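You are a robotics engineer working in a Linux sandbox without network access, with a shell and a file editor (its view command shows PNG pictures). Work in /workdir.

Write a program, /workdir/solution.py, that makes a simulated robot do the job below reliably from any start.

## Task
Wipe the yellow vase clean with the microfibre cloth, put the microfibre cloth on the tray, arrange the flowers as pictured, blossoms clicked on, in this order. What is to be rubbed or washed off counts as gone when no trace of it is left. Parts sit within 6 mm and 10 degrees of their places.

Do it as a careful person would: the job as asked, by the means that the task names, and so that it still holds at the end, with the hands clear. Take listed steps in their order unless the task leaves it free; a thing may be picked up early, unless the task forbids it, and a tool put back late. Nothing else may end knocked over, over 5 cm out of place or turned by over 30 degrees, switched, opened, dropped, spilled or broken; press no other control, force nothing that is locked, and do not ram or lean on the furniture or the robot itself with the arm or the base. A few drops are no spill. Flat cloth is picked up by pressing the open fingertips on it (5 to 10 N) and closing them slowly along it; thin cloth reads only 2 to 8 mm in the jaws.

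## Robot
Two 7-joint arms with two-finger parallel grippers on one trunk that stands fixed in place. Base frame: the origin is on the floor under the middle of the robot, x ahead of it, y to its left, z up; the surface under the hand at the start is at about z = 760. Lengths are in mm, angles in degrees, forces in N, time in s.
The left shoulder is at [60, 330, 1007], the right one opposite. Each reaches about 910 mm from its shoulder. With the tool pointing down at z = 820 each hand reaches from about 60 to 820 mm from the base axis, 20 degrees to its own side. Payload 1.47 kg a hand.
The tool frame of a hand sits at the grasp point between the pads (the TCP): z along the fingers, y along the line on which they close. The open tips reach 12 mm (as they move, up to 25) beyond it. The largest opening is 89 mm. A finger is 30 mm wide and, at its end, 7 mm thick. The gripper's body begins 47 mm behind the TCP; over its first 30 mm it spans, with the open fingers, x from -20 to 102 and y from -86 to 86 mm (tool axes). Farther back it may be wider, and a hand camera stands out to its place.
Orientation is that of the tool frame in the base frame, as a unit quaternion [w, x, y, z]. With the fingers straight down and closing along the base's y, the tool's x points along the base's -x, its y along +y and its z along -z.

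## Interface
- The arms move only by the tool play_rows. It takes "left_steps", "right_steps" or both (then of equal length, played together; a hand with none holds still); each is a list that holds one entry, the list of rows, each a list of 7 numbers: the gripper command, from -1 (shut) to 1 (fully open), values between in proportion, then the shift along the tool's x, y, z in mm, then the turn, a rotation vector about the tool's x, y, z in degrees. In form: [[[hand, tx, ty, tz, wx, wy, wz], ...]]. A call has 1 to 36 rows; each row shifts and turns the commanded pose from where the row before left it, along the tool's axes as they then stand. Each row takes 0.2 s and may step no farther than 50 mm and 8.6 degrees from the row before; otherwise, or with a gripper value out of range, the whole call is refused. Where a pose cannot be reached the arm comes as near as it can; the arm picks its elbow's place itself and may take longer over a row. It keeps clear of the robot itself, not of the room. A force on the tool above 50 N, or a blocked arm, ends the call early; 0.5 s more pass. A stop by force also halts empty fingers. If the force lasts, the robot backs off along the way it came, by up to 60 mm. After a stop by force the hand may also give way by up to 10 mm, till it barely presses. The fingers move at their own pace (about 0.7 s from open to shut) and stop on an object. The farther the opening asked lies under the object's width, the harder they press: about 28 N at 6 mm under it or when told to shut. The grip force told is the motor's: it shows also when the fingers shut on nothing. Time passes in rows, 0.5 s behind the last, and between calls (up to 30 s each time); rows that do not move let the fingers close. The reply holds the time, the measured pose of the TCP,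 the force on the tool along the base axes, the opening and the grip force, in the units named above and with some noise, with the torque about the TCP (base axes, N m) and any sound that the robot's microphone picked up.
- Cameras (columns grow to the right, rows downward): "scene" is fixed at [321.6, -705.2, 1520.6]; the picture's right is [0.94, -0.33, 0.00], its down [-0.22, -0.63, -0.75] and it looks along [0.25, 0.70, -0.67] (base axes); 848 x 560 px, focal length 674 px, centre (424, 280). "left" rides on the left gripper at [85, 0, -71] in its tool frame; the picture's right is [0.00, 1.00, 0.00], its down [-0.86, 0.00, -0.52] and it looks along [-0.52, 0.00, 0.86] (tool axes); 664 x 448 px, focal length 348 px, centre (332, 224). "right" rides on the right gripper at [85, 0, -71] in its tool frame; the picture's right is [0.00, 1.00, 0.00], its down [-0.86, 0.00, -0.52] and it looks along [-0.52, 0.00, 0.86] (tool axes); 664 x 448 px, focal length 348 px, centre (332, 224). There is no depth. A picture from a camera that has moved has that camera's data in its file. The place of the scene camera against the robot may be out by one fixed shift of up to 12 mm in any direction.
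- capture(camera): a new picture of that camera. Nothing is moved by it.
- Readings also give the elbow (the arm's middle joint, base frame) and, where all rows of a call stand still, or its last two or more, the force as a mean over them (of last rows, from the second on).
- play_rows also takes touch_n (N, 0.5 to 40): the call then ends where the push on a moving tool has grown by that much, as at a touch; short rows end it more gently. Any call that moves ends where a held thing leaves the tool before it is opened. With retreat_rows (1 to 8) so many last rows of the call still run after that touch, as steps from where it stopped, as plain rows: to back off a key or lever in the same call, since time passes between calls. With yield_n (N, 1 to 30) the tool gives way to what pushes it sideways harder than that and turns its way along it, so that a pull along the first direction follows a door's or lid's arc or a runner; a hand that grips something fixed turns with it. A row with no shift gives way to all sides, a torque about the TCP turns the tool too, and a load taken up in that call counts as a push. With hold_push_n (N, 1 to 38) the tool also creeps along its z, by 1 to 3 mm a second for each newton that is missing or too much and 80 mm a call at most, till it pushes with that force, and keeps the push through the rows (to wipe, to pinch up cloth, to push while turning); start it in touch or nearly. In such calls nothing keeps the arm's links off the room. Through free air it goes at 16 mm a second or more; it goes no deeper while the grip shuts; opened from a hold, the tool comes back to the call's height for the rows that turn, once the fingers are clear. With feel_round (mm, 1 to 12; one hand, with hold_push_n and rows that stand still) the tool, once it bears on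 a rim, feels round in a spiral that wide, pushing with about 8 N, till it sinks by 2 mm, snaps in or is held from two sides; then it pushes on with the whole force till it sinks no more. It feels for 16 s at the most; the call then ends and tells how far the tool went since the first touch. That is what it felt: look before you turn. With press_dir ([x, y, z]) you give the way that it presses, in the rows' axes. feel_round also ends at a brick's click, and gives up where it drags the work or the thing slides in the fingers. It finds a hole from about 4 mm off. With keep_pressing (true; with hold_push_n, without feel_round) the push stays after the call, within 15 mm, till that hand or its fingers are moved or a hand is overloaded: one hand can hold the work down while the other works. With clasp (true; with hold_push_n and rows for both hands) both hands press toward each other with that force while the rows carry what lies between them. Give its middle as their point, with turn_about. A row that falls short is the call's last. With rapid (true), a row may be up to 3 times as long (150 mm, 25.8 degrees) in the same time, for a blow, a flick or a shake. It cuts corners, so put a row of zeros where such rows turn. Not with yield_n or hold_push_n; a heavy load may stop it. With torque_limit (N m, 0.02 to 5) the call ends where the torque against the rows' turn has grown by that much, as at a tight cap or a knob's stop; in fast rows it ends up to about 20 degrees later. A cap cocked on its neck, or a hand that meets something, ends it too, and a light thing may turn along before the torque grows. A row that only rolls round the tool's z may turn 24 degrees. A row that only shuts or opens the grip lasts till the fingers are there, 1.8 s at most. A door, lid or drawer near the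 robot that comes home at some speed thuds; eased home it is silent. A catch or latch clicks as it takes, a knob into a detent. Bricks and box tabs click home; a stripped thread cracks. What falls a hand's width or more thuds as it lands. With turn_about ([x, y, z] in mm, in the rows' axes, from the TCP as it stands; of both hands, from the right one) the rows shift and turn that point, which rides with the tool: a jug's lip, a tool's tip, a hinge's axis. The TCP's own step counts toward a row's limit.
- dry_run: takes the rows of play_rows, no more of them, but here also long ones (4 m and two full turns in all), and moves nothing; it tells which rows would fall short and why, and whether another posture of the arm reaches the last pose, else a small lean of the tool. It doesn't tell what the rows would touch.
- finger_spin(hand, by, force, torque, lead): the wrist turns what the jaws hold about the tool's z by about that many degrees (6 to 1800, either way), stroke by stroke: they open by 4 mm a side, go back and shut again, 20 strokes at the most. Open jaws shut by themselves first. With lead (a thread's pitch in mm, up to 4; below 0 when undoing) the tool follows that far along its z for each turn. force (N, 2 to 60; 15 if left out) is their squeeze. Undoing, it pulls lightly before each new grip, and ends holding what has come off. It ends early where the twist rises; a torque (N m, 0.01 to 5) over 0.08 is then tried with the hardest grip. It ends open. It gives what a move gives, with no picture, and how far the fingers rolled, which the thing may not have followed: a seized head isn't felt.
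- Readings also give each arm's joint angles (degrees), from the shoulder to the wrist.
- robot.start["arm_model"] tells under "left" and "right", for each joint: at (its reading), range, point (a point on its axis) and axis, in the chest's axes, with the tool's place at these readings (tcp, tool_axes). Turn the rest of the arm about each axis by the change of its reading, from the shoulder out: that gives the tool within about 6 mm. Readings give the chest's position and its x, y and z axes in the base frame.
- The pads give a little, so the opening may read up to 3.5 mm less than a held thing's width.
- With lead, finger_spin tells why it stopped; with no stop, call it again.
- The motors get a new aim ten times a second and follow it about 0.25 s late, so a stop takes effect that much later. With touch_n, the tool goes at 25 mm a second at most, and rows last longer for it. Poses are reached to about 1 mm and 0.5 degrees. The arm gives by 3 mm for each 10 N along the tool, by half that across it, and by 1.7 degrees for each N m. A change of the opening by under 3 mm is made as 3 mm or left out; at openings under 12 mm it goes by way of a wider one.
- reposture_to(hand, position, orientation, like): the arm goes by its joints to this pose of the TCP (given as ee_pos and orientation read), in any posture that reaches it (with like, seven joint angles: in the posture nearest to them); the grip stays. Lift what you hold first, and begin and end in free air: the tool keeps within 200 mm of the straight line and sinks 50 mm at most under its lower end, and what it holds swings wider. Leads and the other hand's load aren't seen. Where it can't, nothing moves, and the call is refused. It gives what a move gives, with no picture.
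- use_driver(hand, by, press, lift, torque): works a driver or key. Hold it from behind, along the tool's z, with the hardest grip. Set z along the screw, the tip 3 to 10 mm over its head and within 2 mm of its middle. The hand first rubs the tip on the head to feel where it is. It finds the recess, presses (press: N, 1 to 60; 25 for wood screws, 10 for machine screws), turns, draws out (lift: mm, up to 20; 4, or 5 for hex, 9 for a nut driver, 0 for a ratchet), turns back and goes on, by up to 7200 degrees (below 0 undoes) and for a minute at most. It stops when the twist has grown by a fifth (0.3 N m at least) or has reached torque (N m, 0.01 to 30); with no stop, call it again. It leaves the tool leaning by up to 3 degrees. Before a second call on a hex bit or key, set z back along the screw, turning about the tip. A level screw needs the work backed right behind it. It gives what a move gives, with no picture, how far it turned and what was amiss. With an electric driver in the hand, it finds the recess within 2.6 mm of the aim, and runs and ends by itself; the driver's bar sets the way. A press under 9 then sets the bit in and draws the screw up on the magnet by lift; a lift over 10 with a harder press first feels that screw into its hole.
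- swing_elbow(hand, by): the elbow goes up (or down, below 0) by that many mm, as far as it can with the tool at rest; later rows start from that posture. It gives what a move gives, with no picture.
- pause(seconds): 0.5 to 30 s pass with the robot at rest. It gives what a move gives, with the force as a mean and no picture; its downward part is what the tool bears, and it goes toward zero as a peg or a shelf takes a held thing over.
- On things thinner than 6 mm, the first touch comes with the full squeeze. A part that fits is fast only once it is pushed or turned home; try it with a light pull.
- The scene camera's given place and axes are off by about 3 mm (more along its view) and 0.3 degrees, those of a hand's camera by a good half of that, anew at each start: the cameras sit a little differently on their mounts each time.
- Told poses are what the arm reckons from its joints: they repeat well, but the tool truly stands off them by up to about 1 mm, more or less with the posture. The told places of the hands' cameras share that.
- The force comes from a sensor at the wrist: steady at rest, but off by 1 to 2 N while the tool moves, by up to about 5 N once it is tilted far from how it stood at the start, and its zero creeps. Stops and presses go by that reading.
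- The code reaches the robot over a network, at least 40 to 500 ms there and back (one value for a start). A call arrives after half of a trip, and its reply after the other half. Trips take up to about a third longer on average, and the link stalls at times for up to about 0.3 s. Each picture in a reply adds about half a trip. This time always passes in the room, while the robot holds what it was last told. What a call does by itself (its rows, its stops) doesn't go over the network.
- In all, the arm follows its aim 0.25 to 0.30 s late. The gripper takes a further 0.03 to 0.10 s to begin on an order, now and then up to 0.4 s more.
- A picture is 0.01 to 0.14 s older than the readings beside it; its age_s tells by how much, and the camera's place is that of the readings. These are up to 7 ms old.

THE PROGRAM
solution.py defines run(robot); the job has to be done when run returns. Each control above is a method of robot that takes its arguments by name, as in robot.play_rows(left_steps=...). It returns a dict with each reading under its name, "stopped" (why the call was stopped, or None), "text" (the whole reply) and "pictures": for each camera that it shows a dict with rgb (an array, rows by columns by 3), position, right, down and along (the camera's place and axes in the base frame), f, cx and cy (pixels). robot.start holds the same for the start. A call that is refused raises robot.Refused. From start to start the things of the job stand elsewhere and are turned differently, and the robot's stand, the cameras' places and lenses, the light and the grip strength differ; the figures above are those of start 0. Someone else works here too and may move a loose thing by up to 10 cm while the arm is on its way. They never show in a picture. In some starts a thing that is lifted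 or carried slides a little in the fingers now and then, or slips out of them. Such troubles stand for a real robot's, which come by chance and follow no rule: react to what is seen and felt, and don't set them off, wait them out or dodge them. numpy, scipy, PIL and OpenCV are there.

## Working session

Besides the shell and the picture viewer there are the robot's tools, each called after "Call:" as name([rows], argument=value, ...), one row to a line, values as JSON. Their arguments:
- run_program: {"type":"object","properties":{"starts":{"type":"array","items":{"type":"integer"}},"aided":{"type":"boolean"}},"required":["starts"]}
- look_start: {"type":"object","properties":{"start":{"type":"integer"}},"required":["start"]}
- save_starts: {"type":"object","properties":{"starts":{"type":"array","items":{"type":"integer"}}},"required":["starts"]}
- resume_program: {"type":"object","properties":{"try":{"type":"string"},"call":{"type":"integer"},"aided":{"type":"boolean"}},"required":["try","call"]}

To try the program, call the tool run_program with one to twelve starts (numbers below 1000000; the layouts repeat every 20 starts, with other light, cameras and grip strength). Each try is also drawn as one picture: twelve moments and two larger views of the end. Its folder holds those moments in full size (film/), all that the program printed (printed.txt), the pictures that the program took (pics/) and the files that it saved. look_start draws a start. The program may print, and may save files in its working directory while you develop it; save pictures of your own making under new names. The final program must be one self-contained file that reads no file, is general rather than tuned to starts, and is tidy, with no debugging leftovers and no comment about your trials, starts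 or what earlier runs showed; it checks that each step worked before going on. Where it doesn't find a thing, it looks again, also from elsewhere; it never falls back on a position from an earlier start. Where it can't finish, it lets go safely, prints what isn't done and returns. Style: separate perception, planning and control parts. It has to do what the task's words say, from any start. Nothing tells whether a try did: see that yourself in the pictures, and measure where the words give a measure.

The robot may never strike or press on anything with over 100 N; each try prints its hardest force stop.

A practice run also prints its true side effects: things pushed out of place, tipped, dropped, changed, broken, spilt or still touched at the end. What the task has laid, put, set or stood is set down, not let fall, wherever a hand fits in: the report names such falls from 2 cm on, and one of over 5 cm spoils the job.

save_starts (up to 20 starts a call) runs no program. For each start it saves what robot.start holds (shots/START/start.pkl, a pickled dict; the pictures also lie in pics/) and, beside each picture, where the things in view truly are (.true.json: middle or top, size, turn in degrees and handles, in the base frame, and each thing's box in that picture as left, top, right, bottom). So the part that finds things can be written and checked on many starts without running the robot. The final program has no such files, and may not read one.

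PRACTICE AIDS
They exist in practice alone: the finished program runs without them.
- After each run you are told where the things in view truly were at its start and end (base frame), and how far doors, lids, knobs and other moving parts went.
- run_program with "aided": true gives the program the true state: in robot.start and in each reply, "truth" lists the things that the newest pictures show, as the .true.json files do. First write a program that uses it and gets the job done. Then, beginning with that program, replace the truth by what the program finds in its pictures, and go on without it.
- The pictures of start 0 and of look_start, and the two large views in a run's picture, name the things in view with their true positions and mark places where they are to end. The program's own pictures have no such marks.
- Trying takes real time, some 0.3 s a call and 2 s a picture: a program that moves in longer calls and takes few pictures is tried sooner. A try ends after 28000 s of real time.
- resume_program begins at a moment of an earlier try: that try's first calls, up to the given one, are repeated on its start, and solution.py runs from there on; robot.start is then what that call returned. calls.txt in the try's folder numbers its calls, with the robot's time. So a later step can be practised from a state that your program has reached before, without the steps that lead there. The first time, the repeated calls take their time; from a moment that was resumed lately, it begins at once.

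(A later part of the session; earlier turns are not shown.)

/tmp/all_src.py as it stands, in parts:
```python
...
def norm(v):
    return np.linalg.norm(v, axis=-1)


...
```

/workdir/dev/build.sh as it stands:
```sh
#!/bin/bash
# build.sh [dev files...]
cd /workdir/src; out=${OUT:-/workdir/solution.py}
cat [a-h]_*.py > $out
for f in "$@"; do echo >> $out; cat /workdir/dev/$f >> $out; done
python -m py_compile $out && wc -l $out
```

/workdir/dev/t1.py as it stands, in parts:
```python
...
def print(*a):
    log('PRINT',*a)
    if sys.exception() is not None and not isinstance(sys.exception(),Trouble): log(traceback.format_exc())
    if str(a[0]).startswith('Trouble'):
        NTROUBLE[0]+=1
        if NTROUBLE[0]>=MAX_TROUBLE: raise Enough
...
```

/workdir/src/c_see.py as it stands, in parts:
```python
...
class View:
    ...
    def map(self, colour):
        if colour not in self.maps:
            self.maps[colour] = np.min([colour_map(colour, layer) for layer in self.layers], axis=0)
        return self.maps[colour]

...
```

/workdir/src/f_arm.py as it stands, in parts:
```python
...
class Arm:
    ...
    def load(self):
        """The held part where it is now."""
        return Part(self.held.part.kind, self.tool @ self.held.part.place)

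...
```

View /workdir/start0/pics/000_scene.png

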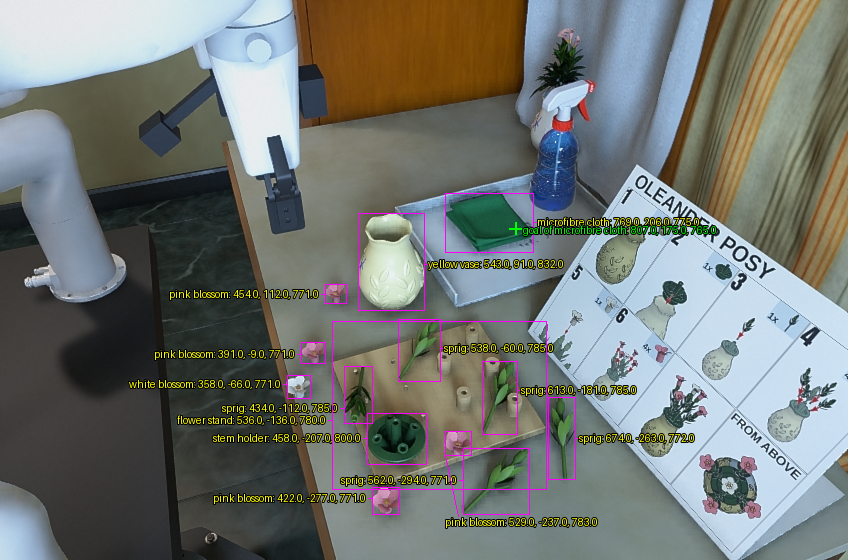

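```bash
cd /workdir; cat > /tmp/hy2.py <<'E'
import pickle,sys,glob,os
for d in sorted(glob.glob('runs/02[0-9]_start*')):
    fs=sorted(glob.glob(d+'/shot*.pkl'))
    if len(fs)<60: continue
    ys=[]
    for f in fs[10:45:2]+fs[-30::6]:
        try: s=pickle.load(open(f,'rb'))
        except Exception: continue
        for t in s.get('truth') or []:
            if 'holder' in t['name'] and abs(t['centre'][2]-910)<4: ys.append((t.get('turn',t.get('yaw')))%90-45)
    if ys: print(d[5:],ys[0],ys[-1],end=' | ')
E
python /tmp/hy2.py; echo; cat src/f_arm.py
```

```text
021_start134 -1.0 0.0 | 021_start136 0.0 -1.0 | 021_start138 0.0 0.0 | 021_start161 0.0 -2.0 | 021_start162 0.0 -4.0 | 021_start169 -1.0 -1.0 | 021_start172 2.0 3.0 | 022_start1001 3.0 3.0 | 022_start1003 0.0 13.0 | 022_start1004 2.0 1.0 | 022_start1006 -1.0 1.0 | 022_start1007 0.0 3.0 | 022_start1009 2.0 0.0 | 022_start1011 -2.0 -4.0 | 022_start1014 -1.0 8.0 | 023_start1000 -1.0 -3.0 | 023_start1002 1.0 2.0 | 023_start1010 2.0 2.0 | 023_start1013 0.0 0.0 | 023_start1015 0.0 0.0 | 023_start1017 -1.0 -1.0 | 023_start1019 0.0 0.0 | 023_start1023 1.0 3.0 | 023_start1027 5.0 4.0 | 023_start1029 0.0 1.0 | 024_start110 0.0 -2.0 | 024_start112 2.0 1.0 | 024_start113 1.0 1.0 | 024_start505 1.0 1.0 | 024_start515 0.0 1.0 | 024_start517 1.0 4.0 | 025_start1005 -1.0 -5.0 | 025_start1008 -2.0 -2.0 | 025_start1012 0.0 -2.0 | 025_start1016 2.0 0.0 | 025_start1018 0.0 -1.0 | 025_start1021 3.0 3.0 | 025_start1024 -2.0 5.0 | 025_start1030 -1.0 -3.0 | 025_start1033 2.0 4.0 | 025_start1035 0.0 1.0 | 026_start1040 0.0 -1.0 | 026_start1042 0.0 -4.0 | 026_start1043 0.0 5.0 | 026_start1046 -1.0 -1.0 | 026_start1047 0.0 -1.0 | 026_start1049 0.0 -2.0 | 026_start1051 0.0 -5.0 | 026_start1054 0.0 -2.0 | 026_start1057 3.0 2.0 | 026_start1059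 0.0 -1.0 | 027_start1061 2.0 4.0 | 027_start1064 -1.0 -4.0 | 027_start1065 1.0 3.0 | 027_start1068 0.0 -5.0 | 027_start1070 0.0 0.0 | 027_start1072 0.0 0.0 | 027_start1073 0.0 -1.0 | 027_start1075 -3.0 -2.0 | 027_start1076 3.0 3.0 | 027_start1078 3.0 5.0 | 029_start2004 1.0 -4.0 | 029_start2005 5.0 8.0 | 029_start2008 1.0 0.0 | 029_start2012 1.0 2.0 | 029_start2014 0.0 1.0 | 029_start2017 0.0 3.0 | 029_start2019 0.0 1.0 | 029_start602 0.0 -1.0 | 029_start604 2.0 1.0 | 029_start609 3.0 2.0 | 
# =============================================================================
# Control: one arm
# =============================================================================
class Arm:
    """Moves one arm and keeps its readings."""

    def __init__(self, robot, side):
        self.robot, self.side = robot, side
        self.kinematics = Kinematics(robot.start, side)
        self.partner, self.held, self.parked = None, None, False
        self.command, self.heard = 1.0, ""
        self._read(robot.start)
        self.aim = self.refuge = self.tool  # the commanded pose, and the last one in free air
        self.camera_offset = origin(self.tool @ CAMERA_IN_TOOL) - robot.start["pictures"][side]["position"]

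    def _read(self, reply):
        w, x, y, z = reply[f"{self.side}_orientation"]
        self.tool = pose(reply[f"{self.side}_ee_pos"], Rotation.from_quat([x, y, z, w]).as_matrix())
        self.joints = np.array(reply[f"{self.side}_joint angles"], float)
        self.opening = float(reply[f"{self.side}_grip_width"])
        self.heard += str(reply.get("heard") or "")
        self.stopped = reply.get("stopped")
        if self.stopped:  # after a stop, the rows of both hands go on from where they stand
            self.aim, self.partner.aim = self.tool, self.partner.tool
        if self.held and self.opening < EMPTY:
            kind, self.held = self.held.part.kind, None
            raise Lost(f"the {NAMES[kind]} has slipped out of the {self.side} hand")

    def hand(self):
        return self.held.hand() if self.held else hand_balls(self.opening)

    def obstacles(self):
        return self.kinematics.obstacles(self.joints, self.hand())

    def load(self):
        """The held part where it is now."""
        return Part(self.held.part.kind, self.tool @ self.held.part.place)

    def play(self, rows, **options):
        """Play the rows; tells whether they ran to their end."""
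        for i in range(0, len(rows), 36):
            steps = [[float(value) for value in row] for row in rows[i:i + 36]]
            try:
                self._read(self.robot.play_rows(**{f"{self.side}_steps": [steps]}, **options))
            except self.robot.Refused as refusal:
                self.aim = self.tool
                raise Trouble(f"a move of the {self.side} hand was refused: {refusal}") from refusal
            if self.stopped:
                return False
        return True

    def move(self, *goals, step=45.0, opening=None, **options):
        """Go through the tool poses in straight lines; tells whether nothing stopped the hand."""
        if opening is not None:
            self.command = min(1.0, 2 * opening / FULL_OPENING - 1)
        rows = []
        for goal in goals:
            count = max(norm(origin(goal) - origin(self.aim)) / step, norm(turn_between(self.aim, goal)) / 8.4)
            way = blend(self.aim, goal, max(1, math.ceil(count)))
            rows += [[self.command, *origin(inverse(a) @ b), *turn_between(a, b)] for a, b in zip(way, way[1:])]
            self.aim = goal
        return self.play(rows, **options)

    def error(self, goal):
        return norm(origin(goal) - origin(self.tool)) + 2 * norm(turn_between(self.tool, goal))

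    def head_for(self, *goals, **options):
        """Move through free air, as near to the last goal as the arm gets."""
        if not self.move(*goals, **options):
            raise Trouble(f"the {self.side} hand was stopped: {self.stopped}")
        if self.error(goals[-1]) > 3.5:
            self.aim = self.tool

    def go(self, *goals, **options):
        """Move through free air and make sure of arriving."""
        self.head_for(*goals, **options)
        if self.error(goals[-1]) > 3.5:
            self.head_for(goals[-1], step=15)
        if self.error(goals[-1]) > 6:
            raise Trouble(f"the {self.side} hand does not arrive")

    def touch(self, goal, force, step=4.0):
        """Creep toward the goal; tells whether the hand met something on the way."""
        start = self.aim
        if self.move(goal, step=step, touch_n=force):
            return False
        way = unit(origin(goal) - origin(start))
        self.aim = pose(origin(start) + way * dot(way, origin(self.tool) - origin(start)), goal[:3, :3])
        return True

    def grip(self, opening):
        """Set the opening; 0 shuts the fingers with full force."""
        self.move(self.aim, opening=opening)
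        return self.opening

    def seize(self, part, grip):
        """Shut the fingers on the part and make sure that they hold something of its width."""
        if not grip.widths[0] <= self.grip(0) <= grip.widths[1]:
            width = self.opening
            self.grip(grip.opening)
            raise Trouble(f"the {self.side} hand shut to {width:.1f} mm on the {NAMES[part.kind]}'s {grip.name}")
        self.held = Held(Part(part.kind, inverse(self.tool) @ part.place), grip)

    def release(self):
        """Open the fingers; gives the part where it was let go."""
        part, opening, self.held = self.load(), self.held.grip.opening, None
        self.grip(opening)
        return part

    def press(self, force, direction, rows=3):
        """Push with that force in a direction of the base frame."""
        self.play([[self.command, 0, 0, 0, 0, 0, 0]] * rows, hold_push_n=force,
                  press_dir=(unit(direction) @ self.tool[:3, :3]).tolist())
        self.aim = self.tool

    def swing(self, goal, splits=3):
        """Go to the joint angles along the straight line in joint space."""
        way = origin(self.kinematics.forward(np.linspace(self.joints, goal, 9))[0])
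        bulge = norm(way - np.linspace(way[0], way[-1], 9)).max()
        sag = min(way[0, 2], way[-1, 2]) - way[:, 2].min()
        tool = self.kinematics.forward(goal)[0][0]
        if splits == 0 or (bulge < 120 and sag < 25):
            x, y, z, w = Rotation.from_matrix(tool[:3, :3]).as_quat().tolist()
            try:
                reply = self.robot.reposture_to(hand=self.side, position=origin(tool).tolist(),
                                                orientation=[w, x, y, z], like=goal.tolist())
            except self.robot.Refused:
                if splits == 0:
                    return self.go(tool)
            else:
                self.aim = self.refuge = tool
                self._read(reply)
                if self.stopped or self.error(tool) > 15:
                    self.aim = self.refuge = self.tool
                    raise Trouble(f"the {self.side} arm was stopped: {self.stopped}")
                return None
        self.swing((self.joints + goal) / 2, splits - 1)
        return self.swing(goal, splits - 1)
```

```bash
cd /workdir; cp -r src src_bak12; dev/build.sh; sed -n 1,60p solution.py; grep -nE "open\(|pickle|truth|import |print\(|TODO|trial|start [0-9]|debug" solution.py
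```

```text
2755 /workdir/solution.py
"""Wipe the yellow vase, put the cloth on the tray and build the oleander posy.

The file has four parts: the shapes of the things and of the robot, perception
(pictures to poses), planning (poses to joint angles and paths) and control
(moves, skills and the job). Lengths are in mm, angles in degrees, forces in N.
A pose is a 4 x 4 matrix in the base frame; most functions take stacks of them.
"""
import collections
import copy
import math
from dataclasses import dataclass, field, replace

import cv2
import numpy as np
from scipy import ndimage
from scipy.sparse import csgraph
from scipy.spatial.transform import Rotation


class Trouble(Exception):
    """A step did not work out; the caller may look again and retry."""


class Lost(Trouble):
    """A thing is not where it was thought to be, so the table has to be looked over again."""


# =============================================================================
# Geometry
# =============================================================================
X, Y, Z = np.eye(3)


def norm(v):
    return np.linalg.norm(v, axis=-1)


def unit(v):
    v = np.asarray(v, float)
    return v / np.maximum(norm(v), 1e-9)[..., None]


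def dot(a, b):
    return np.sum(np.multiply(a, b), axis=-1)


def heading(azimuth, elevation=0.0):
    """Unit vectors with the given azimuth and elevation."""
    a, e = np.broadcast_arrays(np.radians(azimuth), np.radians(elevation))
    return np.stack([np.cos(a) * np.cos(e), np.sin(a) * np.cos(e), np.sin(e)], -1)


def azimuth_of(v):
    return np.degrees(np.arctan2(v[..., 1], v[..., 0]))


def angle_between(a, b):
    return np.degrees(np.arccos(np.clip(dot(unit(a), unit(b)), -1, 1)))


8:import collections
9:import copy
10:import math
11:from dataclasses import dataclass, field, replace
13:import cv2
14:import numpy as np
15:from scipy import ndimage
16:from scipy.sparse import csgraph
17:from scipy.spatial.transform import Rotation
500:        trials = random.multivariate_normal(mean, scatter, 150) * (spread > 0)
501:        scores = agreement(views, cues, nudged(place, trials * spread, pivot, across), np.inf)
502:        best = trials[np.argsort(stiffness * dot(trials, trials) - scores)[:15]]
871:    trials = np.random.default_rng(0).normal(size=(12000, 6)) * np.outer(np.linspace(0.3, 2.5, 12000), np.sign(spread))
872:    places = nudged(place, trials * spread, pivot, across)
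875:    for i in leading(places, scores - 0.03 * norm(trials), 4, 3, np.vstack(look.pieces)[::8]):
876:        found = fit(views, look, place, spread, pivot, across, 0.007, (2.5, 2, 2, 1.5, 1.5, 1, 1, 1, 1, 1), trials[i])
2727:                print(f"Trouble: {trouble}.")
2741:                    print(f"Trouble: {trouble}.")
2748:        print("Not done: " + "; ".join(left) + "." if left else "Done.")
```

Call:
run_program(starts=[3000,3001,3002,3003,3004,3005,3006,3007,3008,3009])

```text
start 3000: the program ran to its end; ended at 940 s after 672 calls; force stops 0; side effects: none; picture: runs/030_start3000/film.png
truly, at the start (base frame, mm): microfibre cloth middle [769.0, 206.0, 775.0], its own corners [[709.0, 265.0, 768.0], [707.0, 256.0, 774.0], [699.0, 253.0, 780.0], [715.0, 266.0, 785.0]], 27% lying open; yellow vase middle [543.0, 91.0, 832.0], turned -90.0 degrees; tray top [807.0, 175.0, 765.0], turned -86.0 degrees; stem holder middle [458.0, -207.0, 800.0], turned -88.0 degrees; sprig middle [434.0, -112.0, 785.0], turned -21.0 degrees; sprig middle [613.0, -181.0, 785.0], turned 136.0 degrees; sprig middle [674.0, -263.0, 772.0], turned -21.0 degrees; sprig middle [562.0, -294.0, 771.0], turned 105.0 degrees; sprig middle [538.0, -60.0, 785.0], turned 130.0 degrees; white blossom middle [358.0, -66.0, 771.0], turned -10.0 degrees; pink blossom middle [454.0, 112.0, 771.0], turned 100.0 degrees; pink blossom middle [422.0, -277.0, 771.0], turned 89.0 degrees; pink blossom middle [391.0, -9.0, 771.0], turned -115.0 degrees; pink blossom middle [529.0, -237.0, 783.0], turned -179.0 degrees
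truly, at the end (base frame, mm): microfibre cloth middle [713.0, 210.0, 783.0], its own corners [[696.0, 139.0, 768.0], [708.0, 139.0, 783.0], [714.0, 133.0, 791.0], [696.0, 139.0, 792.0]], 20% lying open; yellow vase middle [550.0, 79.0, 832.0], turned -90.0 degrees; tray top [807.0, 175.0, 765.0], turned -86.0 degrees; stem holder middle [551.0, 81.0, 910.0], turned -46.0 degrees; sprig middle [576.0, 54.0, 943.0], turned 121.0 degrees; sprig middle [524.0, 109.0, 942.0], turned 98.0 degrees; sprig middle [578.0, 106.0, 943.0], turned -41.0 degrees; sprig middle [551.0, 80.0, 967.0], turned 60.0 degrees; sprig middle [524.0, 55.0, 943.0], turned 86.0 degrees; white blossom middle [550.0, 77.0, 1029.0], turned 27.0 degrees; pink blossom middle [507.0, 38.0, 1001.0], turned 72.0 degrees; pink blossom middle [507.0, 127.0, 999.0], turned 98.0 degrees; pink blossom middle [597.0, 123.0, 1000.0], turned -11.0 degrees; pink blossom middle [593.0, 37.0, 1001.0], turned 94.0 degrees
truly, parts that move: nozzle turns from 0 (shut) to 90 (open) degrees: 0 at the start, 0 to 0 on the way, 0 at the end
Done.

start 3001: the program ran to its end; ended at 1180 s after 831 calls; force stops 0; side effects: none; picture: runs/030_start3001/film.png
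truly, at the start (base frame, mm): microfibre cloth middle [770.0, 241.0, 775.0], its own corners [[716.0, 306.0, 768.0], [713.0, 297.0, 774.0], [705.0, 295.0, 780.0], [722.0, 307.0, 785.0]], 27% lying open; yellow vase middle [541.0, 154.0, 832.0], turned -95.0 degrees; tray top [805.0, 207.0, 765.0], turned -92.0 degrees; stem holder middle [458.0, -223.0, 794.0], turned -99.0 degrees; sprig middle [529.0, -32.0, 785.0], turned 154.0 degrees; sprig middle [650.0, -123.0, 788.0], turned 174.0 degrees; sprig middle [678.0, -225.0, 771.0], turned -47.0 degrees; sprig middle [631.0, -228.0, 774.0], turned -41.0 degrees; sprig middle [414.0, 61.0, 782.0], turned 89.0 degrees; white blossom middle [453.0, -10.0, 783.0], turned -156.0 degrees; pink blossom middle [559.0, 33.0, 771.0], turned 58.0 degrees; pink blossom middle [429.0, 109.0, 771.0], turned 2.0 degrees; pink blossom middle [380.0, -109.0, 771.0], turned -156.0 degrees; pink blossom middle [367.0, 46.0, 771.0], turned -73.0 degrees; flower stand middle [540.0, -90.0, 780.0], turned -90.0 degrees
truly, at the end (base frame, mm): microfibre cloth middle [729.0, 254.0, 783.0], its own corners [[710.0, 187.0, 768.0], [708.0, 184.0, 782.0], [719.0, 175.0, 787.0], [702.0, 182.0, 792.0]], 22% lying open; yellow vase middle [550.0, 156.0, 832.0], turned -84.0 degrees; tray top [805.0, 207.0, 765.0], turned -92.0 degrees; stem holder middle [550.0, 158.0, 910.0], turned -48.0 degrees; sprig middle [549.0, 159.0, 967.0], turned 79.0 degrees; sprig middle [522.0, 132.0, 942.0], turned -33.0 degrees; sprig middle [575.0, 129.0, 942.0], turned -67.0 degrees; sprig middle [526.0, 187.0, 943.0], turned 52.0 degrees; sprig middle [577.0, 184.0, 942.0], turned 151.0 degrees; white blossom middle [544.0, 157.0, 1029.0], turned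 -133.0 degrees; pink blossom middle [502.0, 116.0, 999.0], turned -176.0 degrees; pink blossom middle [592.0, 111.0, 999.0], turned -65.0 degrees; pink blossom middle [597.0, 199.0, 1000.0], turned -39.0 degrees; pink blossom middle [510.0, 203.0, 1001.0], turned -60.0 degrees
truly, parts that move: nozzle turns from 0 (shut) to 90 (open) degrees: 0 at the start, 0 to 0 on the way, 0 at the end
Trouble: the pink blossom has slipped out of the left hand.
Done.

start 3002: the program ran to its end; ended at 1056 s after 765 calls; force stops 0; side effects: none; picture: runs/030_start3002/film.png
truly, at the start (base frame, mm): microfibre cloth middle [678.0, 249.0, 775.0], its own corners [[622.0, 312.0, 768.0], [619.0, 303.0, 774.0], [611.0, 301.0, 780.0], [627.0, 313.0, 785.0]], 28% lying open; yellow vase middle [432.0, 212.0, 832.0], turned -101.0 degrees; tray top [714.0, 215.0, 765.0], turned -90.0 degrees; stem holder middle [284.0, -107.0, 788.0], turned 51.0 degrees; sprig middle [318.0, 85.0, 776.0], turned 131.0 degrees; sprig middle [398.0, -182.0, 777.0], turned -136.0 degrees; sprig middle [571.0, -174.0, 771.0], turned 119.0 degrees; sprig middle [554.0, 173.0, 788.0], turned 66.0 degrees; sprig middle [424.0, -179.0, 791.0], turned -78.0 degrees; white blossom middle [297.0, 2.0, 769.0], turned -91.0 degrees; pink blossom middle [269.0, 58.0, 769.0], turned -128.0 degrees; pink blossom middle [431.0, -71.0, 783.0], turned -166.0 degrees; pink blossom middle [292.0, 150.0, 771.0], turned 157.0 degrees; pink blossom middle [500.0, -30.0, 783.0], turned -53.0 degrees; oleander posy leaflet middle [724.0, -176.0, 893.0], turned -91.0 degrees; flower stand middle [440.0, -40.0, 780.0], turned -90.0 degrees
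truly, at the end (base frame, mm): microfibre cloth middle [694.0, 216.0, 784.0], its own corners [[702.0, 277.0, 768.0], [678.0, 273.0, 768.0], [666.0, 274.0, 768.0], [663.0, 287.0, 793.0]], 20% lying open; yellow vase middle [434.0, 206.0, 832.0], turned -85.0 degrees; stem holder middle [432.0, 205.0, 910.0], turned 136.0 degrees; sprig middle [460.0, 232.0, 942.0], turned 41.0 degrees; sprig middle [406.0, 176.0, 942.0], turned -91.0 degrees; sprig middle [435.0, 207.0, 967.0], turned 77.0 degrees; sprig middle [405.0, 232.0, 942.0], turned 163.0 degrees; sprig middle [460.0, 177.0, 942.0], turned -54.0 degrees; white blossom middle [438.0, 207.0, 1029.0], turned -39.0 degrees; pink blossom middle [477.0, 160.0, 999.0], turned -67.0 degrees; pink blossom middle [476.0, 248.0, 1001.0], turned -126.0 degrees; pink blossom middle [391.0, 157.0, 1000.0], turned -112.0 degrees; pink blossom middle [390.0, 248.0, 1001.0], turned -26.0 degrees
truly, parts that move: trigger turns from 0 (shut) to 22 (open) degrees: -0 at the start, -0 to -0 on the way, -0 at the end
Done.

start 3003: the program ran to its end; ended at 1177 s after 840 calls; force stops 0; side effects: none; picture: runs/030_start3003/film.png
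truly, at the start (base frame, mm): microfibre cloth middle [707.0, 73.0, 775.0], its own corners [[651.0, 137.0, 768.0], [649.0, 127.0, 774.0], [641.0, 125.0, 780.0], [657.0, 137.0, 785.0]], 27% lying open; yellow vase middle [469.0, 7.0, 832.0], turned -78.0 degrees; tray top [743.0, 39.0, 765.0], turned -90.0 degrees; stem holder middle [394.0, -324.0, 800.0], turned 106.0 degrees; sprig middle [532.0, -133.0, 793.0], turned -44.0 degrees; sprig middle [505.0, -439.0, 773.0], turned -54.0 degrees; sprig middle [617.0, -109.0, 775.0], turned 66.0 degrees; sprig middle [472.0, -307.0, 785.0], turned 47.0 degrees; sprig middle [368.0, -69.0, 772.0], turned 27.0 degrees; white blossom middle [522.0, -125.0, 772.0], turned -116.0 degrees; pink blossom middle [373.0, 2.0, 771.0], turned -79.0 degrees; pink blossom middle [325.0, -143.0, 771.0], turned 60.0 degrees; pink blossom middle [538.0, -240.0, 783.0], turned 112.0 degrees; pink blossom middle [448.0, -365.0, 771.0], turned 4.0 degrees; flower stand middle [490.0, -240.0, 780.0], turned -90.0 degrees
truly, at the end (base frame, mm): microfibre cloth middle [765.0, 42.0, 789.0], its own corners [[764.0, 12.0, 768.0], [781.0, -23.0, 768.0], [673.0, 82.0, 768.0], [678.0, 89.0, 772.0]], 21% lying open; yellow vase middle [475.0, 4.0, 832.0], turned -88.0 degrees; tray top [743.0, 39.0, 765.0], turned -90.0 degrees; stem holder middle [476.0, 6.0, 910.0], turned 135.0 degrees; sprig middle [449.0, 34.0, 942.0], turned -157.0 degrees; sprig middle [504.0, 32.0, 942.0], turned -31.0 degrees; sprig middle [450.0, -21.0, 942.0], turned -31.0 degrees; sprig middle [503.0, -22.0, 942.0], turned -12.0 degrees; sprig middle [476.0, 9.0, 967.0], turned 155.0 degrees; white blossom middle [478.0, 9.0, 1029.0], turned -100.0 degrees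; pink blossom middle [433.0, -38.0, 1000.0], turned -41.0 degrees; pink blossom middle [520.0, 51.0, 1000.0], turned 109.0 degrees; pink blossom middle [518.0, -40.0, 1000.0], turned -138.0 degrees; pink blossom middle [432.0, 52.0, 999.0], turned 166.0 degrees
truly, parts that move: nozzle turns from 0 (shut) to 90 (open) degrees: 0 at the start, 0 to 0 on the way, 0 at the end
Trouble: the left hand shut to 0.0 mm on the pink blossom's petals.
Done.

start 3004: the program ran to its end; ended at 865 s after 682 calls; force stops 0; side effects: none; picture: runs/030_start3004/film.png
truly, at the start (base frame, mm): microfibre cloth middle [628.0, 49.0, 775.0], its own corners [[572.0, 112.0, 768.0], [569.0, 103.0, 774.0], [561.0, 101.0, 780.0], [577.0, 113.0, 785.0]], 28% lying open; yellow vase middle [365.0, 13.0, 832.0], turned -89.0 degrees; tray top [664.0, 15.0, 765.0], turned -90.0 degrees; stem holder middle [241.0, -333.0, 788.0], turned 3.0 degrees; sprig middle [436.0, -174.0, 785.0], turned 59.0 degrees; sprig middle [497.0, -441.0, 783.0], turned -13.0 degrees; sprig middle [511.0, -275.0, 780.0], turned -88.0 degrees; sprig middle [269.0, -196.0, 780.0], turned 39.0 degrees; sprig middle [346.0, -245.0, 783.0], turned 37.0 degrees; white blossom middle [254.0, -250.0, 771.0], turned -143.0 degrees; pink blossom middle [297.0, -83.0, 771.0], turned 26.0 degrees; pink blossom middle [408.0, -86.0, 771.0], turned 97.0 degrees; pink blossom middle [351.0, -93.0, 771.0], turned -4.0 degrees; pink blossom middle [338.0, -378.0, 771.0], turned 91.0 degrees; flower stand middle [390.0, -240.0, 780.0], turned -90.0 degrees; oleander posy leaflet middle [702.0, -359.0, 893.0], turned -95.0 degrees
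truly, at the end (base frame, mm): microfibre cloth middle [658.0, 24.0, 785.0], its own corners [[595.0, 72.0, 768.0], [584.0, 27.0, 769.0], [576.0, 26.0, 771.0], [581.0, 48.0, 788.0]], 21% lying open; yellow vase middle [370.0, 10.0, 832.0], turned -88.0 degrees; tray top [664.0, 15.0, 765.0], turned -90.0 degrees; stem holder middle [371.0, 12.0, 910.0], turned -46.0 degrees; sprig middle [398.0, 40.0, 942.0], turned 88.0 degrees; sprig middle [345.0, 40.0, 942.0], turned 81.0 degrees; sprig middle [397.0, -16.0, 942.0], turned -79.0 degrees; sprig middle [369.0, 14.0, 967.0], turned 121.0 degrees; sprig middle [344.0, -13.0, 943.0], turned 78.0 degrees; white blossom middle [367.0, 13.0, 1029.0], turned -102.0 degrees; pink blossom middle [329.0, 58.0, 1000.0], turned 57.0 degrees; pink blossom middle [414.0, 58.0, 1000.0], turned 104.0 degrees; pink blossom middle [417.0, -32.0, 999.0], turned -6.0 degrees; pink blossom middle [324.0, -29.0, 1000.0], turned 143.0 degrees
truly, parts that move: nozzle turns from 0 (shut) to 90 (open) degrees: 0 at the start, 0 to 0 on the way, 0 at the end; trigger turns from 0 (shut) to 22 (open) degrees: -0 at the start, -0 to -0 on the way, -0 at the end
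Done.

start 3005: the program ran to its end; ended at 1258 s after 929 calls; force stops 0; side effects: none; picture: runs/030_start3005/film.png
truly, at the start (base frame, mm): microfibre cloth middle [718.0, 266.0, 775.0], its own corners [[665.0, 331.0, 768.0], [662.0, 322.0, 774.0], [654.0, 320.0, 780.0], [670.0, 332.0, 785.0]], 27% lying open; yellow vase middle [488.0, 224.0, 832.0], turned -88.0 degrees; tray top [753.0, 231.0, 765.0], turned -92.0 degrees; stem holder middle [324.0, -120.0, 788.0], turned -66.0 degrees; sprig middle [523.0, -67.0, 831.0], turned 108.0 degrees; sprig middle [630.0, 24.0, 773.0], turned 0.0 degrees; sprig middle [646.0, -54.0, 772.0], turned 38.0 degrees; sprig middle [318.0, 136.0, 772.0], turned 136.0 degrees; sprig middle [463.0, -156.0, 777.0], turned 57.0 degrees; white blossom middle [425.0, -61.0, 783.0], turned 151.0 degrees; pink blossom middle [317.0, -3.0, 771.0], turned -77.0 degrees; pink blossom middle [523.0, 104.0, 771.0], turned -108.0 degrees; pink blossom middle [435.0, 52.0, 783.0], turned -173.0 degrees; pink blossom middle [359.0, 58.0, 771.0], turned -41.0 degrees; flower stand middle [490.0, -40.0, 780.0], turned -90.0 degrees
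truly, at the end (base frame, mm): microfibre cloth middle [737.0, 234.0, 783.0], its own corners [[743.0, 299.0, 768.0], [715.0, 294.0, 768.0], [701.0, 291.0, 768.0], [702.0, 303.0, 788.0]], 21% lying open; yellow vase middle [493.0, 220.0, 832.0], turned -85.0 degrees; tray top [753.0, 231.0, 765.0], turned -92.0 degrees; stem holder middle [493.0, 222.0, 910.0], turned -41.0 degrees; sprig middle [468.0, 194.0, 943.0], turned 141.0 degrees; sprig middle [519.0, 251.0, 942.0], turned 54.0 degrees; sprig middle [492.0, 222.0, 967.0], turned 82.0 degrees; sprig middle [465.0, 247.0, 942.0], turned 106.0 degrees; sprig middle [522.0, 198.0, 943.0], turned 109.0 degrees; white blossom middle [487.0, 219.0, 1029.0], turned 178.0 degrees; pink blossom middle [447.0, 261.0, 1001.0], turned -40.0 degrees; pink blossom middle [541.0, 180.0, 1000.0], turned -98.0 degrees; pink blossom middle [532.0, 269.0, 1000.0], turned -156.0 degrees; pink blossom middle [453.0, 177.0, 1001.0], turned 77.0 degrees
truly, parts that move: nozzle turns from 0 (shut) to 90 (open) degrees: 0 at the start, 0 to 0 on the way, 0 at the end
Trouble: the left hand does not arrive.
Trouble: the left hand does not arrive.
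Trouble: the sprig has slipped out of the left hand.
Trouble: the pink blossom does not find its seat.
Trouble: the pink blossom does not find its seat.
Trouble: the pink blossom does not find its seat.
Done.

start 3006: the program ran to its end; ended at 1165 s after 704 calls; force stops 0; side effects: none; picture: runs/030_start3006/film.png
truly, at the start (base frame, mm): microfibre cloth middle [728.0, 99.0, 775.0], its own corners [[672.0, 162.0, 768.0], [669.0, 153.0, 774.0], [661.0, 151.0, 780.0], [677.0, 162.0, 785.0]], 28% lying open; yellow vase middle [496.0, 46.0, 832.0], turned -86.0 degrees; tray top [764.0, 65.0, 765.0], turned -90.0 degrees; stem holder middle [414.0, -319.0, 794.0], turned -12.0 degrees; sprig middle [418.0, 145.0, 773.0], turned -86.0 degrees; sprig middle [623.0, -201.0, 783.0], turned 105.0 degrees; sprig middle [578.0, -281.0, 781.0], turned -91.0 degrees; sprig middle [468.0, -150.0, 783.0], turned 35.0 degrees; sprig middle [545.0, -315.0, 773.0], turned 124.0 degrees; white blossom middle [336.0, -96.0, 771.0], turned -119.0 degrees; pink blossom middle [539.0, -61.0, 771.0], turned -67.0 degrees; pink blossom middle [404.0, 75.0, 771.0], turned -103.0 degrees; pink blossom middle [355.0, 6.0, 771.0], turned 116.0 degrees; pink blossom middle [312.0, -197.0, 771.0], turned 51.0 degrees; flower stand middle [490.0, -190.0, 780.0], turned -90.0 degrees
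truly, at the end (base frame, mm): microfibre cloth middle [709.0, 113.0, 787.0], its own corners [[672.0, 118.0, 768.0], [710.0, 31.0, 768.0], [716.0, 25.0, 770.0], [696.0, 29.0, 775.0]], 22% lying open; yellow vase middle [499.0, 41.0, 832.0], turned -88.0 degrees; tray top [764.0, 65.0, 765.0], turned -90.0 degrees; stem holder middle [498.0, 42.0, 910.0], turned 43.0 degrees; sprig middle [494.0, 42.0, 967.0], turned -178.0 degrees; sprig middle [473.0, 71.0, 942.0], turned 87.0 degrees; sprig middle [525.0, 67.0, 943.0], turned -87.0 degrees; sprig middle [524.0, 15.0, 942.0], turned 56.0 degrees; sprig middle [469.0, 16.0, 942.0], turned -121.0 degrees; white blossom middle [492.0, 40.0, 1029.0], turned -101.0 degrees; pink blossom middle [454.0, -1.0, 1000.0], turned -33.0 degrees; pink blossom middle [538.0, -5.0, 1000.0], turned -146.0 degrees; pink blossom middle [455.0, 89.0, 999.0], turned 147.0 degrees; pink blossom middle [543.0, 86.0, 999.0], turned 70.0 degrees
truly, parts that move: nozzle turns from 0 (shut) to 90 (open) degrees: 0 at the start, 0 to 0 on the way, 0 at the end
Done.

start 3007: the program ran to its end; ended at 1040 s after 709 calls; force stops 0; side effects: none; picture: runs/030_start3007/film.png
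truly, at the start (base frame, mm): microfibre cloth middle [663.0, 158.0, 775.0], its own corners [[607.0, 222.0, 768.0], [604.0, 212.0, 774.0], [596.0, 210.0, 780.0], [612.0, 222.0, 785.0]], 27% lying open; yellow vase middle [430.0, 121.0, 832.0], turned -91.0 degrees; tray top [699.0, 125.0, 765.0], turned -90.0 degrees; stem holder middle [322.0, -171.0, 800.0], turned 89.0 degrees; sprig middle [529.0, -53.0, 796.0], turned -143.0 degrees; sprig middle [599.0, -105.0, 772.0], turned 29.0 degrees; sprig middle [603.0, -225.0, 773.0], turned -3.0 degrees; sprig middle [403.0, -325.0, 771.0], turned -4.0 degrees; sprig middle [468.0, -209.0, 785.0], turned -49.0 degrees; white blossom middle [486.0, -296.0, 771.0], turned -145.0 degrees; pink blossom middle [400.0, -174.0, 783.0], turned -14.0 degrees; pink blossom middle [333.0, 114.0, 771.0], turned -31.0 degrees; pink blossom middle [345.0, -47.0, 783.0], turned 11.0 degrees; pink blossom middle [352.0, 27.0, 771.0], turned -12.0 degrees; flower stand middle [440.0, -140.0, 780.0], turned -90.0 degrees
truly, at the end (base frame, mm): microfibre cloth middle [681.0, 130.0, 782.0], its own corners [[690.0, 38.0, 771.0], [744.0, 134.0, 768.0], [768.0, 123.0, 770.0], [757.0, 105.0, 770.0]], 25% lying open; yellow vase middle [439.0, 34.0, 832.0], turned -84.0 degrees; tray top [699.0, 125.0, 765.0], turned -90.0 degrees; stem holder middle [440.0, 35.0, 910.0], turned 134.0 degrees; sprig middle [415.0, 62.0, 943.0], turned 6.0 degrees; sprig middle [411.0, 10.0, 942.0], turned -176.0 degrees; sprig middle [468.0, 61.0, 942.0], turned -25.0 degrees; sprig middle [442.0, 34.0, 967.0], turned 56.0 degrees; sprig middle [468.0, 9.0, 942.0], turned 40.0 degrees; white blossom middle [441.0, 28.0, 1029.0], turned -115.0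 degrees; pink blossom middle [398.0, 80.0, 1000.0], turned 19.0 degrees; pink blossom middle [485.0, -10.0, 999.0], turned -27.0 degrees; pink blossom middle [486.0, 80.0, 999.0], turned 28.0 degrees; pink blossom middle [395.0, -7.0, 1000.0], turned -49.0 degrees
truly, parts that move: nozzle turns from 0 (shut) to 90 (open) degrees: 0 at the start, 0 to 0 on the way, 0 at the end
Trouble: the vase is not where it was seen.
Done.

start 3008: the program ran to its end; ended at 1317 s after 738 calls; force stops 0; side effects: none; picture: runs/030_start3008/film.png
truly, at the start (base frame, mm): microfibre cloth middle [611.0, 212.0, 775.0], its own corners [[556.0, 277.0, 768.0], [553.0, 267.0, 774.0], [545.0, 265.0, 780.0], [561.0, 277.0, 785.0]], 27% lying open; yellow vase middle [375.0, 127.0, 832.0], turned -95.0 degrees; tray top [646.0, 179.0, 765.0], turned -91.0 degrees; stem holder middle [228.0, -204.0, 788.0], turned 81.0 degrees; sprig middle [232.0, -121.0, 775.0], turned 124.0 degrees; sprig middle [482.0, -127.0, 794.0], turned -13.0 degrees; sprig middle [465.0, -60.0, 784.0], turned 147.0 degrees; sprig middle [391.0, -64.0, 792.0], turned 94.0 degrees; sprig middle [442.0, -276.0, 773.0], turned 68.0 degrees; white blossom middle [313.0, -232.0, 771.0], turned 143.0 degrees; pink blossom middle [445.0, -244.0, 771.0], turned -10.0 degrees; pink blossom middle [331.0, -151.0, 783.0], turned -107.0 degrees; pink blossom middle [349.0, -53.0, 783.0], turned -49.0 degrees; pink blossom middle [207.0, 0.0, 771.0], turned -150.0 degrees; flower stand middle [390.0, -90.0, 780.0], turned -90.0 degrees; oleander posy leaflet middle [711.0, -206.0, 893.0], turned -95.0 degrees
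truly, at the end (base frame, mm): microfibre cloth middle [651.0, 158.0, 781.0], its own corners [[704.0, 112.0, 769.0], [651.0, 237.0, 768.0], [656.0, 250.0, 768.0], [668.0, 242.0, 778.0]], 26% lying open; yellow vase middle [373.0, 126.0, 832.0], turned -88.0 degrees; tray top [646.0, 179.0, 765.0], turned -91.0 degrees; stem holder middle [374.0, 128.0, 910.0], turned 133.0 degrees; sprig middle [403.0, 154.0, 942.0], turned 9.0 degrees; sprig middle [348.0, 157.0, 942.0], turned 142.0 degrees; sprig middle [347.0, 101.0, 942.0], turned -59.0 degrees; sprig middle [401.0, 100.0, 942.0], turned -4.0 degrees; sprig middle [371.0, 128.0, 967.0], turned 147.0 degrees; white blossom middle [368.0, 128.0, 1029.0], turned 126.0 degrees; pink blossom middle [419.0, 84.0, 1000.0], turned 33.0 degrees; pink blossom middle [332.0, 172.0, 1001.0], turned -58.0 degrees; pink blossom middle [421.0, 171.0, 999.0], turned -2.0 degrees; pink blossom middle [328.0, 84.0, 999.0], turned -162.0 degrees
truly, parts that move: nozzle turns from 0 (shut) to 90 (open) degrees: 0 at the start, 0 to 0 on the way, 0 at the end
Done.

start 3009: the program ran to its end; ended at 1219 s after 792 calls; force stops 0; side effects: none; picture: runs/030_start3009/film.png
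truly, at the start (base frame, mm): microfibre cloth middle [628.0, 199.0, 775.0], its own corners [[572.0, 262.0, 768.0], [569.0, 253.0, 774.0], [561.0, 251.0, 780.0], [577.0, 263.0, 785.0]], 28% lying open; yellow vase middle [382.0, 163.0, 832.0], turned -89.0 degrees; tray top [664.0, 165.0, 765.0], turned -90.0 degrees; stem holder middle [227.0, -148.0, 788.0], turned -102.0 degrees; sprig middle [264.0, 72.0, 773.0], turned 11.0 degrees; sprig middle [560.0, -51.0, 776.0], turned -21.0 degrees; sprig middle [482.0, -245.0, 773.0], turned -51.0 degrees; sprig middle [286.0, -217.0, 773.0], turned 111.0 degrees; sprig middle [369.0, -243.0, 771.0], turned -134.0 degrees; white blossom middle [360.0, -267.0, 769.0], turned 14.0 degrees; pink blossom middle [421.0, -83.0, 783.0], turned -111.0 degrees; pink blossom middle [329.0, -19.0, 783.0], turned -137.0 degrees; pink blossom middle [263.0, 20.0, 771.0], turned -91.0 degrees; pink blossom middle [443.0, 57.0, 771.0], turned 38.0 degrees; flower stand middle [390.0, -90.0, 780.0], turned -90.0 degrees; oleander posy leaflet middle [687.0, -219.0, 893.0], turned -86.0 degrees
truly, at the end (base frame, mm): microfibre cloth middle [663.0, 167.0, 788.0], its own corners [[666.0, 166.0, 767.0], [586.0, 187.0, 768.0], [573.0, 186.0, 768.0], [582.0, 204.0, 769.0]], 19% lying open; yellow vase middle [380.0, 154.0, 832.0], turned -87.0 degrees; stem holder middle [381.0, 156.0, 910.0], turned -45.0 degrees; sprig middle [379.0, 158.0, 967.0], turned -175.0 degrees; sprig middle [354.0, 130.0, 942.0], turned -113.0 degrees; sprig middle [409.0, 182.0, 942.0], turned -24.0 degrees; sprig middle [407.0, 130.0, 943.0], turned -178.0 degrees; sprig middle [353.0, 182.0, 942.0], turned -148.0 degrees; white blossom middle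 [379.0, 158.0, 1029.0], turned -39.0 degrees; pink blossom middle [337.0, 198.0, 1001.0], turned -69.0 degrees; pink blossom middle [336.0, 113.0, 1000.0], turned -129.0 degrees; pink blossom middle [426.0, 200.0, 1000.0], turned -54.0 degrees; pink blossom middle [428.0, 114.0, 1000.0], turned 28.0 degrees
truly, parts that move: nozzle turns from 0 (shut) to 90 (open) degrees: 0 at the start, 0 to 0 on the way, 0 at the end
Trouble: the right fingers meet something on their way.
Trouble: the left hand shut to 0.0 mm on the pink blossom's petals.
Done.
```

```bash
cd /workdir; cp solution.py solution_run030.py; ls runs/030_start3000/pics | head -60 | tr '\n' ' '; echo; grep -n capture runs/030_start3000/calls.txt | head -30; cat runs/030_start3000/pics/$(ls runs/030_start3000/pics | grep json | sed -n 8p)
```

```text
000_left.json 000_left.png 000_right.json 000_right.png 000_scene.json 000_scene.png 004_left.json 004_left.png 006_left.json 006_left.png 008_left.json 008_left.png 011_left.json 011_left.png 017_right.json 017_right.png 020_right.json 020_right.png 022_right.json 022_right.png 025_right.json 025_right.png 031_left.json 031_left.png 037_right.json 037_right.png 041_right.json 041_right.png 051_right.json 051_right.png 058_left.json 058_left.png 063_left.json 063_left.png 075_right.json 075_right.png 099_left.json 099_left.png 101_left.json 101_left.png 105_left.json 105_left.png 114_left.json 114_left.png 119_left.json 119_left.png 121_left.json 121_left.png 123_left.json 123_left.png 130_left.json 130_left.png 132_left.json 132_left.png 134_left.json 134_left.png 136_left.json 136_left.png 138_left.json 138_left.png 
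3:3 7.3 s capture
5:5 9.4 s capture
7:7 11.8 s capture
9:9 14.4 s capture
14:14 23.6 s capture
16:16 25.6 s capture
18:18 27.9 s capture
20:20 30.8 s capture
24:24 59.4 s capture
29:29 69.5 s capture
32:32 73.5 s capture
40:40 86.8 s capture
45:45 95.0 s capture
49:49 101.8 s capture
59:59 124.3 s capture
78:78 170.3 s capture
80:80 172.6 s capture
83:83 176.4 s capture
91:91 189.4 s capture
95:95 195.6 s capture
97:97 197.7 s capture
99:99 199.5 s capture
105:105 208.2 s capture
107:107 209.9 s capture
109:109 211.6 s capture
111:111 213.4 s capture
113:113 214.7 s capture
115:115 216.8 s capture
121:121 223.7 s capture
123:123 225.8 s capture
{"position": [340.1, -120.5, 1199.1], "right": [0.3166, -0.9477, -0.0409], "down": [-0.9382, -0.3192, 0.1334], "along": [-0.1394, -0.0039, -0.9902], "f": 347.9, "cx": 332.0, "cy": 224.0, "age_s": 0.024}
```

View /workdir/runs/030_start3005/film.png

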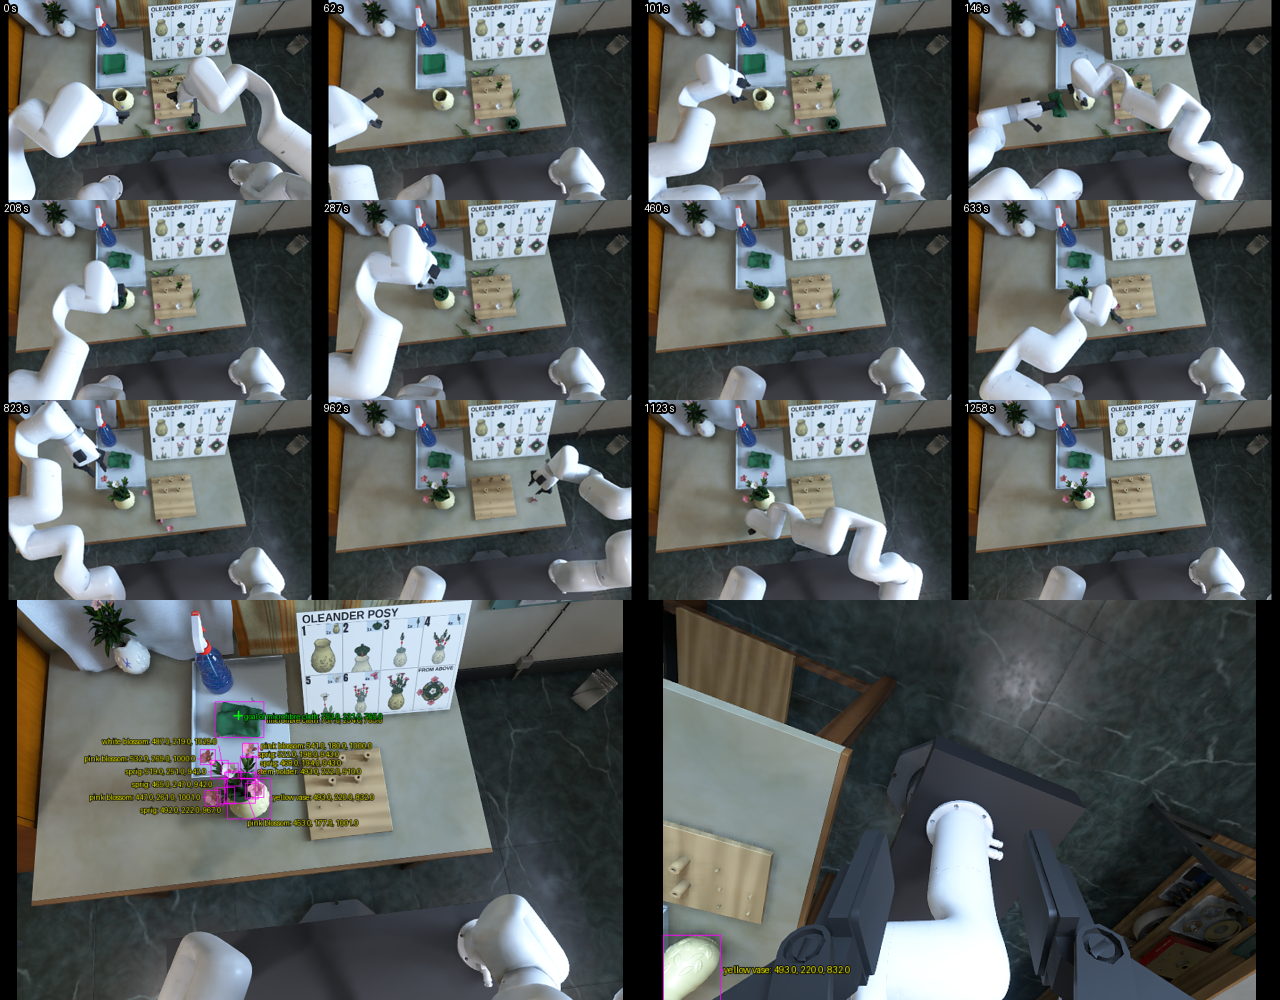

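```bash
cd /workdir; cat > dev/stain.py <<'E'
import sys,glob,json,numpy as np,cv2,re
run=sys.argv[1]; spec=dict(a.split(':') for a in sys.argv[2:])
rows=[]
for s,xy in spec.items():
    d=f'runs/{run}_start{s}'; cs=[np.array([*map(float,p.split(',')),835.]) for p in xy.split('/')]
    tiles=[]
    for f in sorted(glob.glob(d+'/pics/*.json'),key=lambda f:int(f.split('/')[-1].split('_')[0]))[:40]:
        if 'scene' in f: continue
        j=json.load(open(f))
        for c in cs:
            v=c-np.array(j['position']); r=np.linalg.norm(v); al=np.array(j['along'])
            el=np.degrees(np.arcsin(-v[2]/r))
            if 190<r<280 and v@al/r>0.97 and el<62:
                u=j['cx']+j['f']*(v@j['right'])/(v@al); w=j['cy']+j['f']*(v@j['down'])/(v@al)
                im=cv2.imread(f[:-5]+'.png'); t=cv2.getRectSubPix(im,(210,230),(float(u),float(w)))
                cv2.putText(t,f"{s} #{f.split('/')[-1][:3]} az{np.degrees(np.arctan2(-v[1],-v[0])):.0f}",(2,12),0,0.42,(0,0,255),1); tiles.append(t); break
    tiles=tiles[:2]+tiles[2:][-2:]
    tiles+=[np.zeros((230,210,3),np.uint8)]*(4-len(tiles)); rows.append(np.hstack(tiles))
if len(rows)%2: rows.append(rows[0]*0)
cv2.imwrite('v/m.png',np.vstack([np.hstack(rows[i:i+2]) for i in range(0,len(rows),2)]))
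E
python dev/stain.py 030 3000:546,85 3001:545,155 3002:433,209 3003:472,5 3004:367,12 3005:490,222 3006:497,44 3007:430,121/439,34 3008:374,127 3009:381,158
```

```text
(no output)
```

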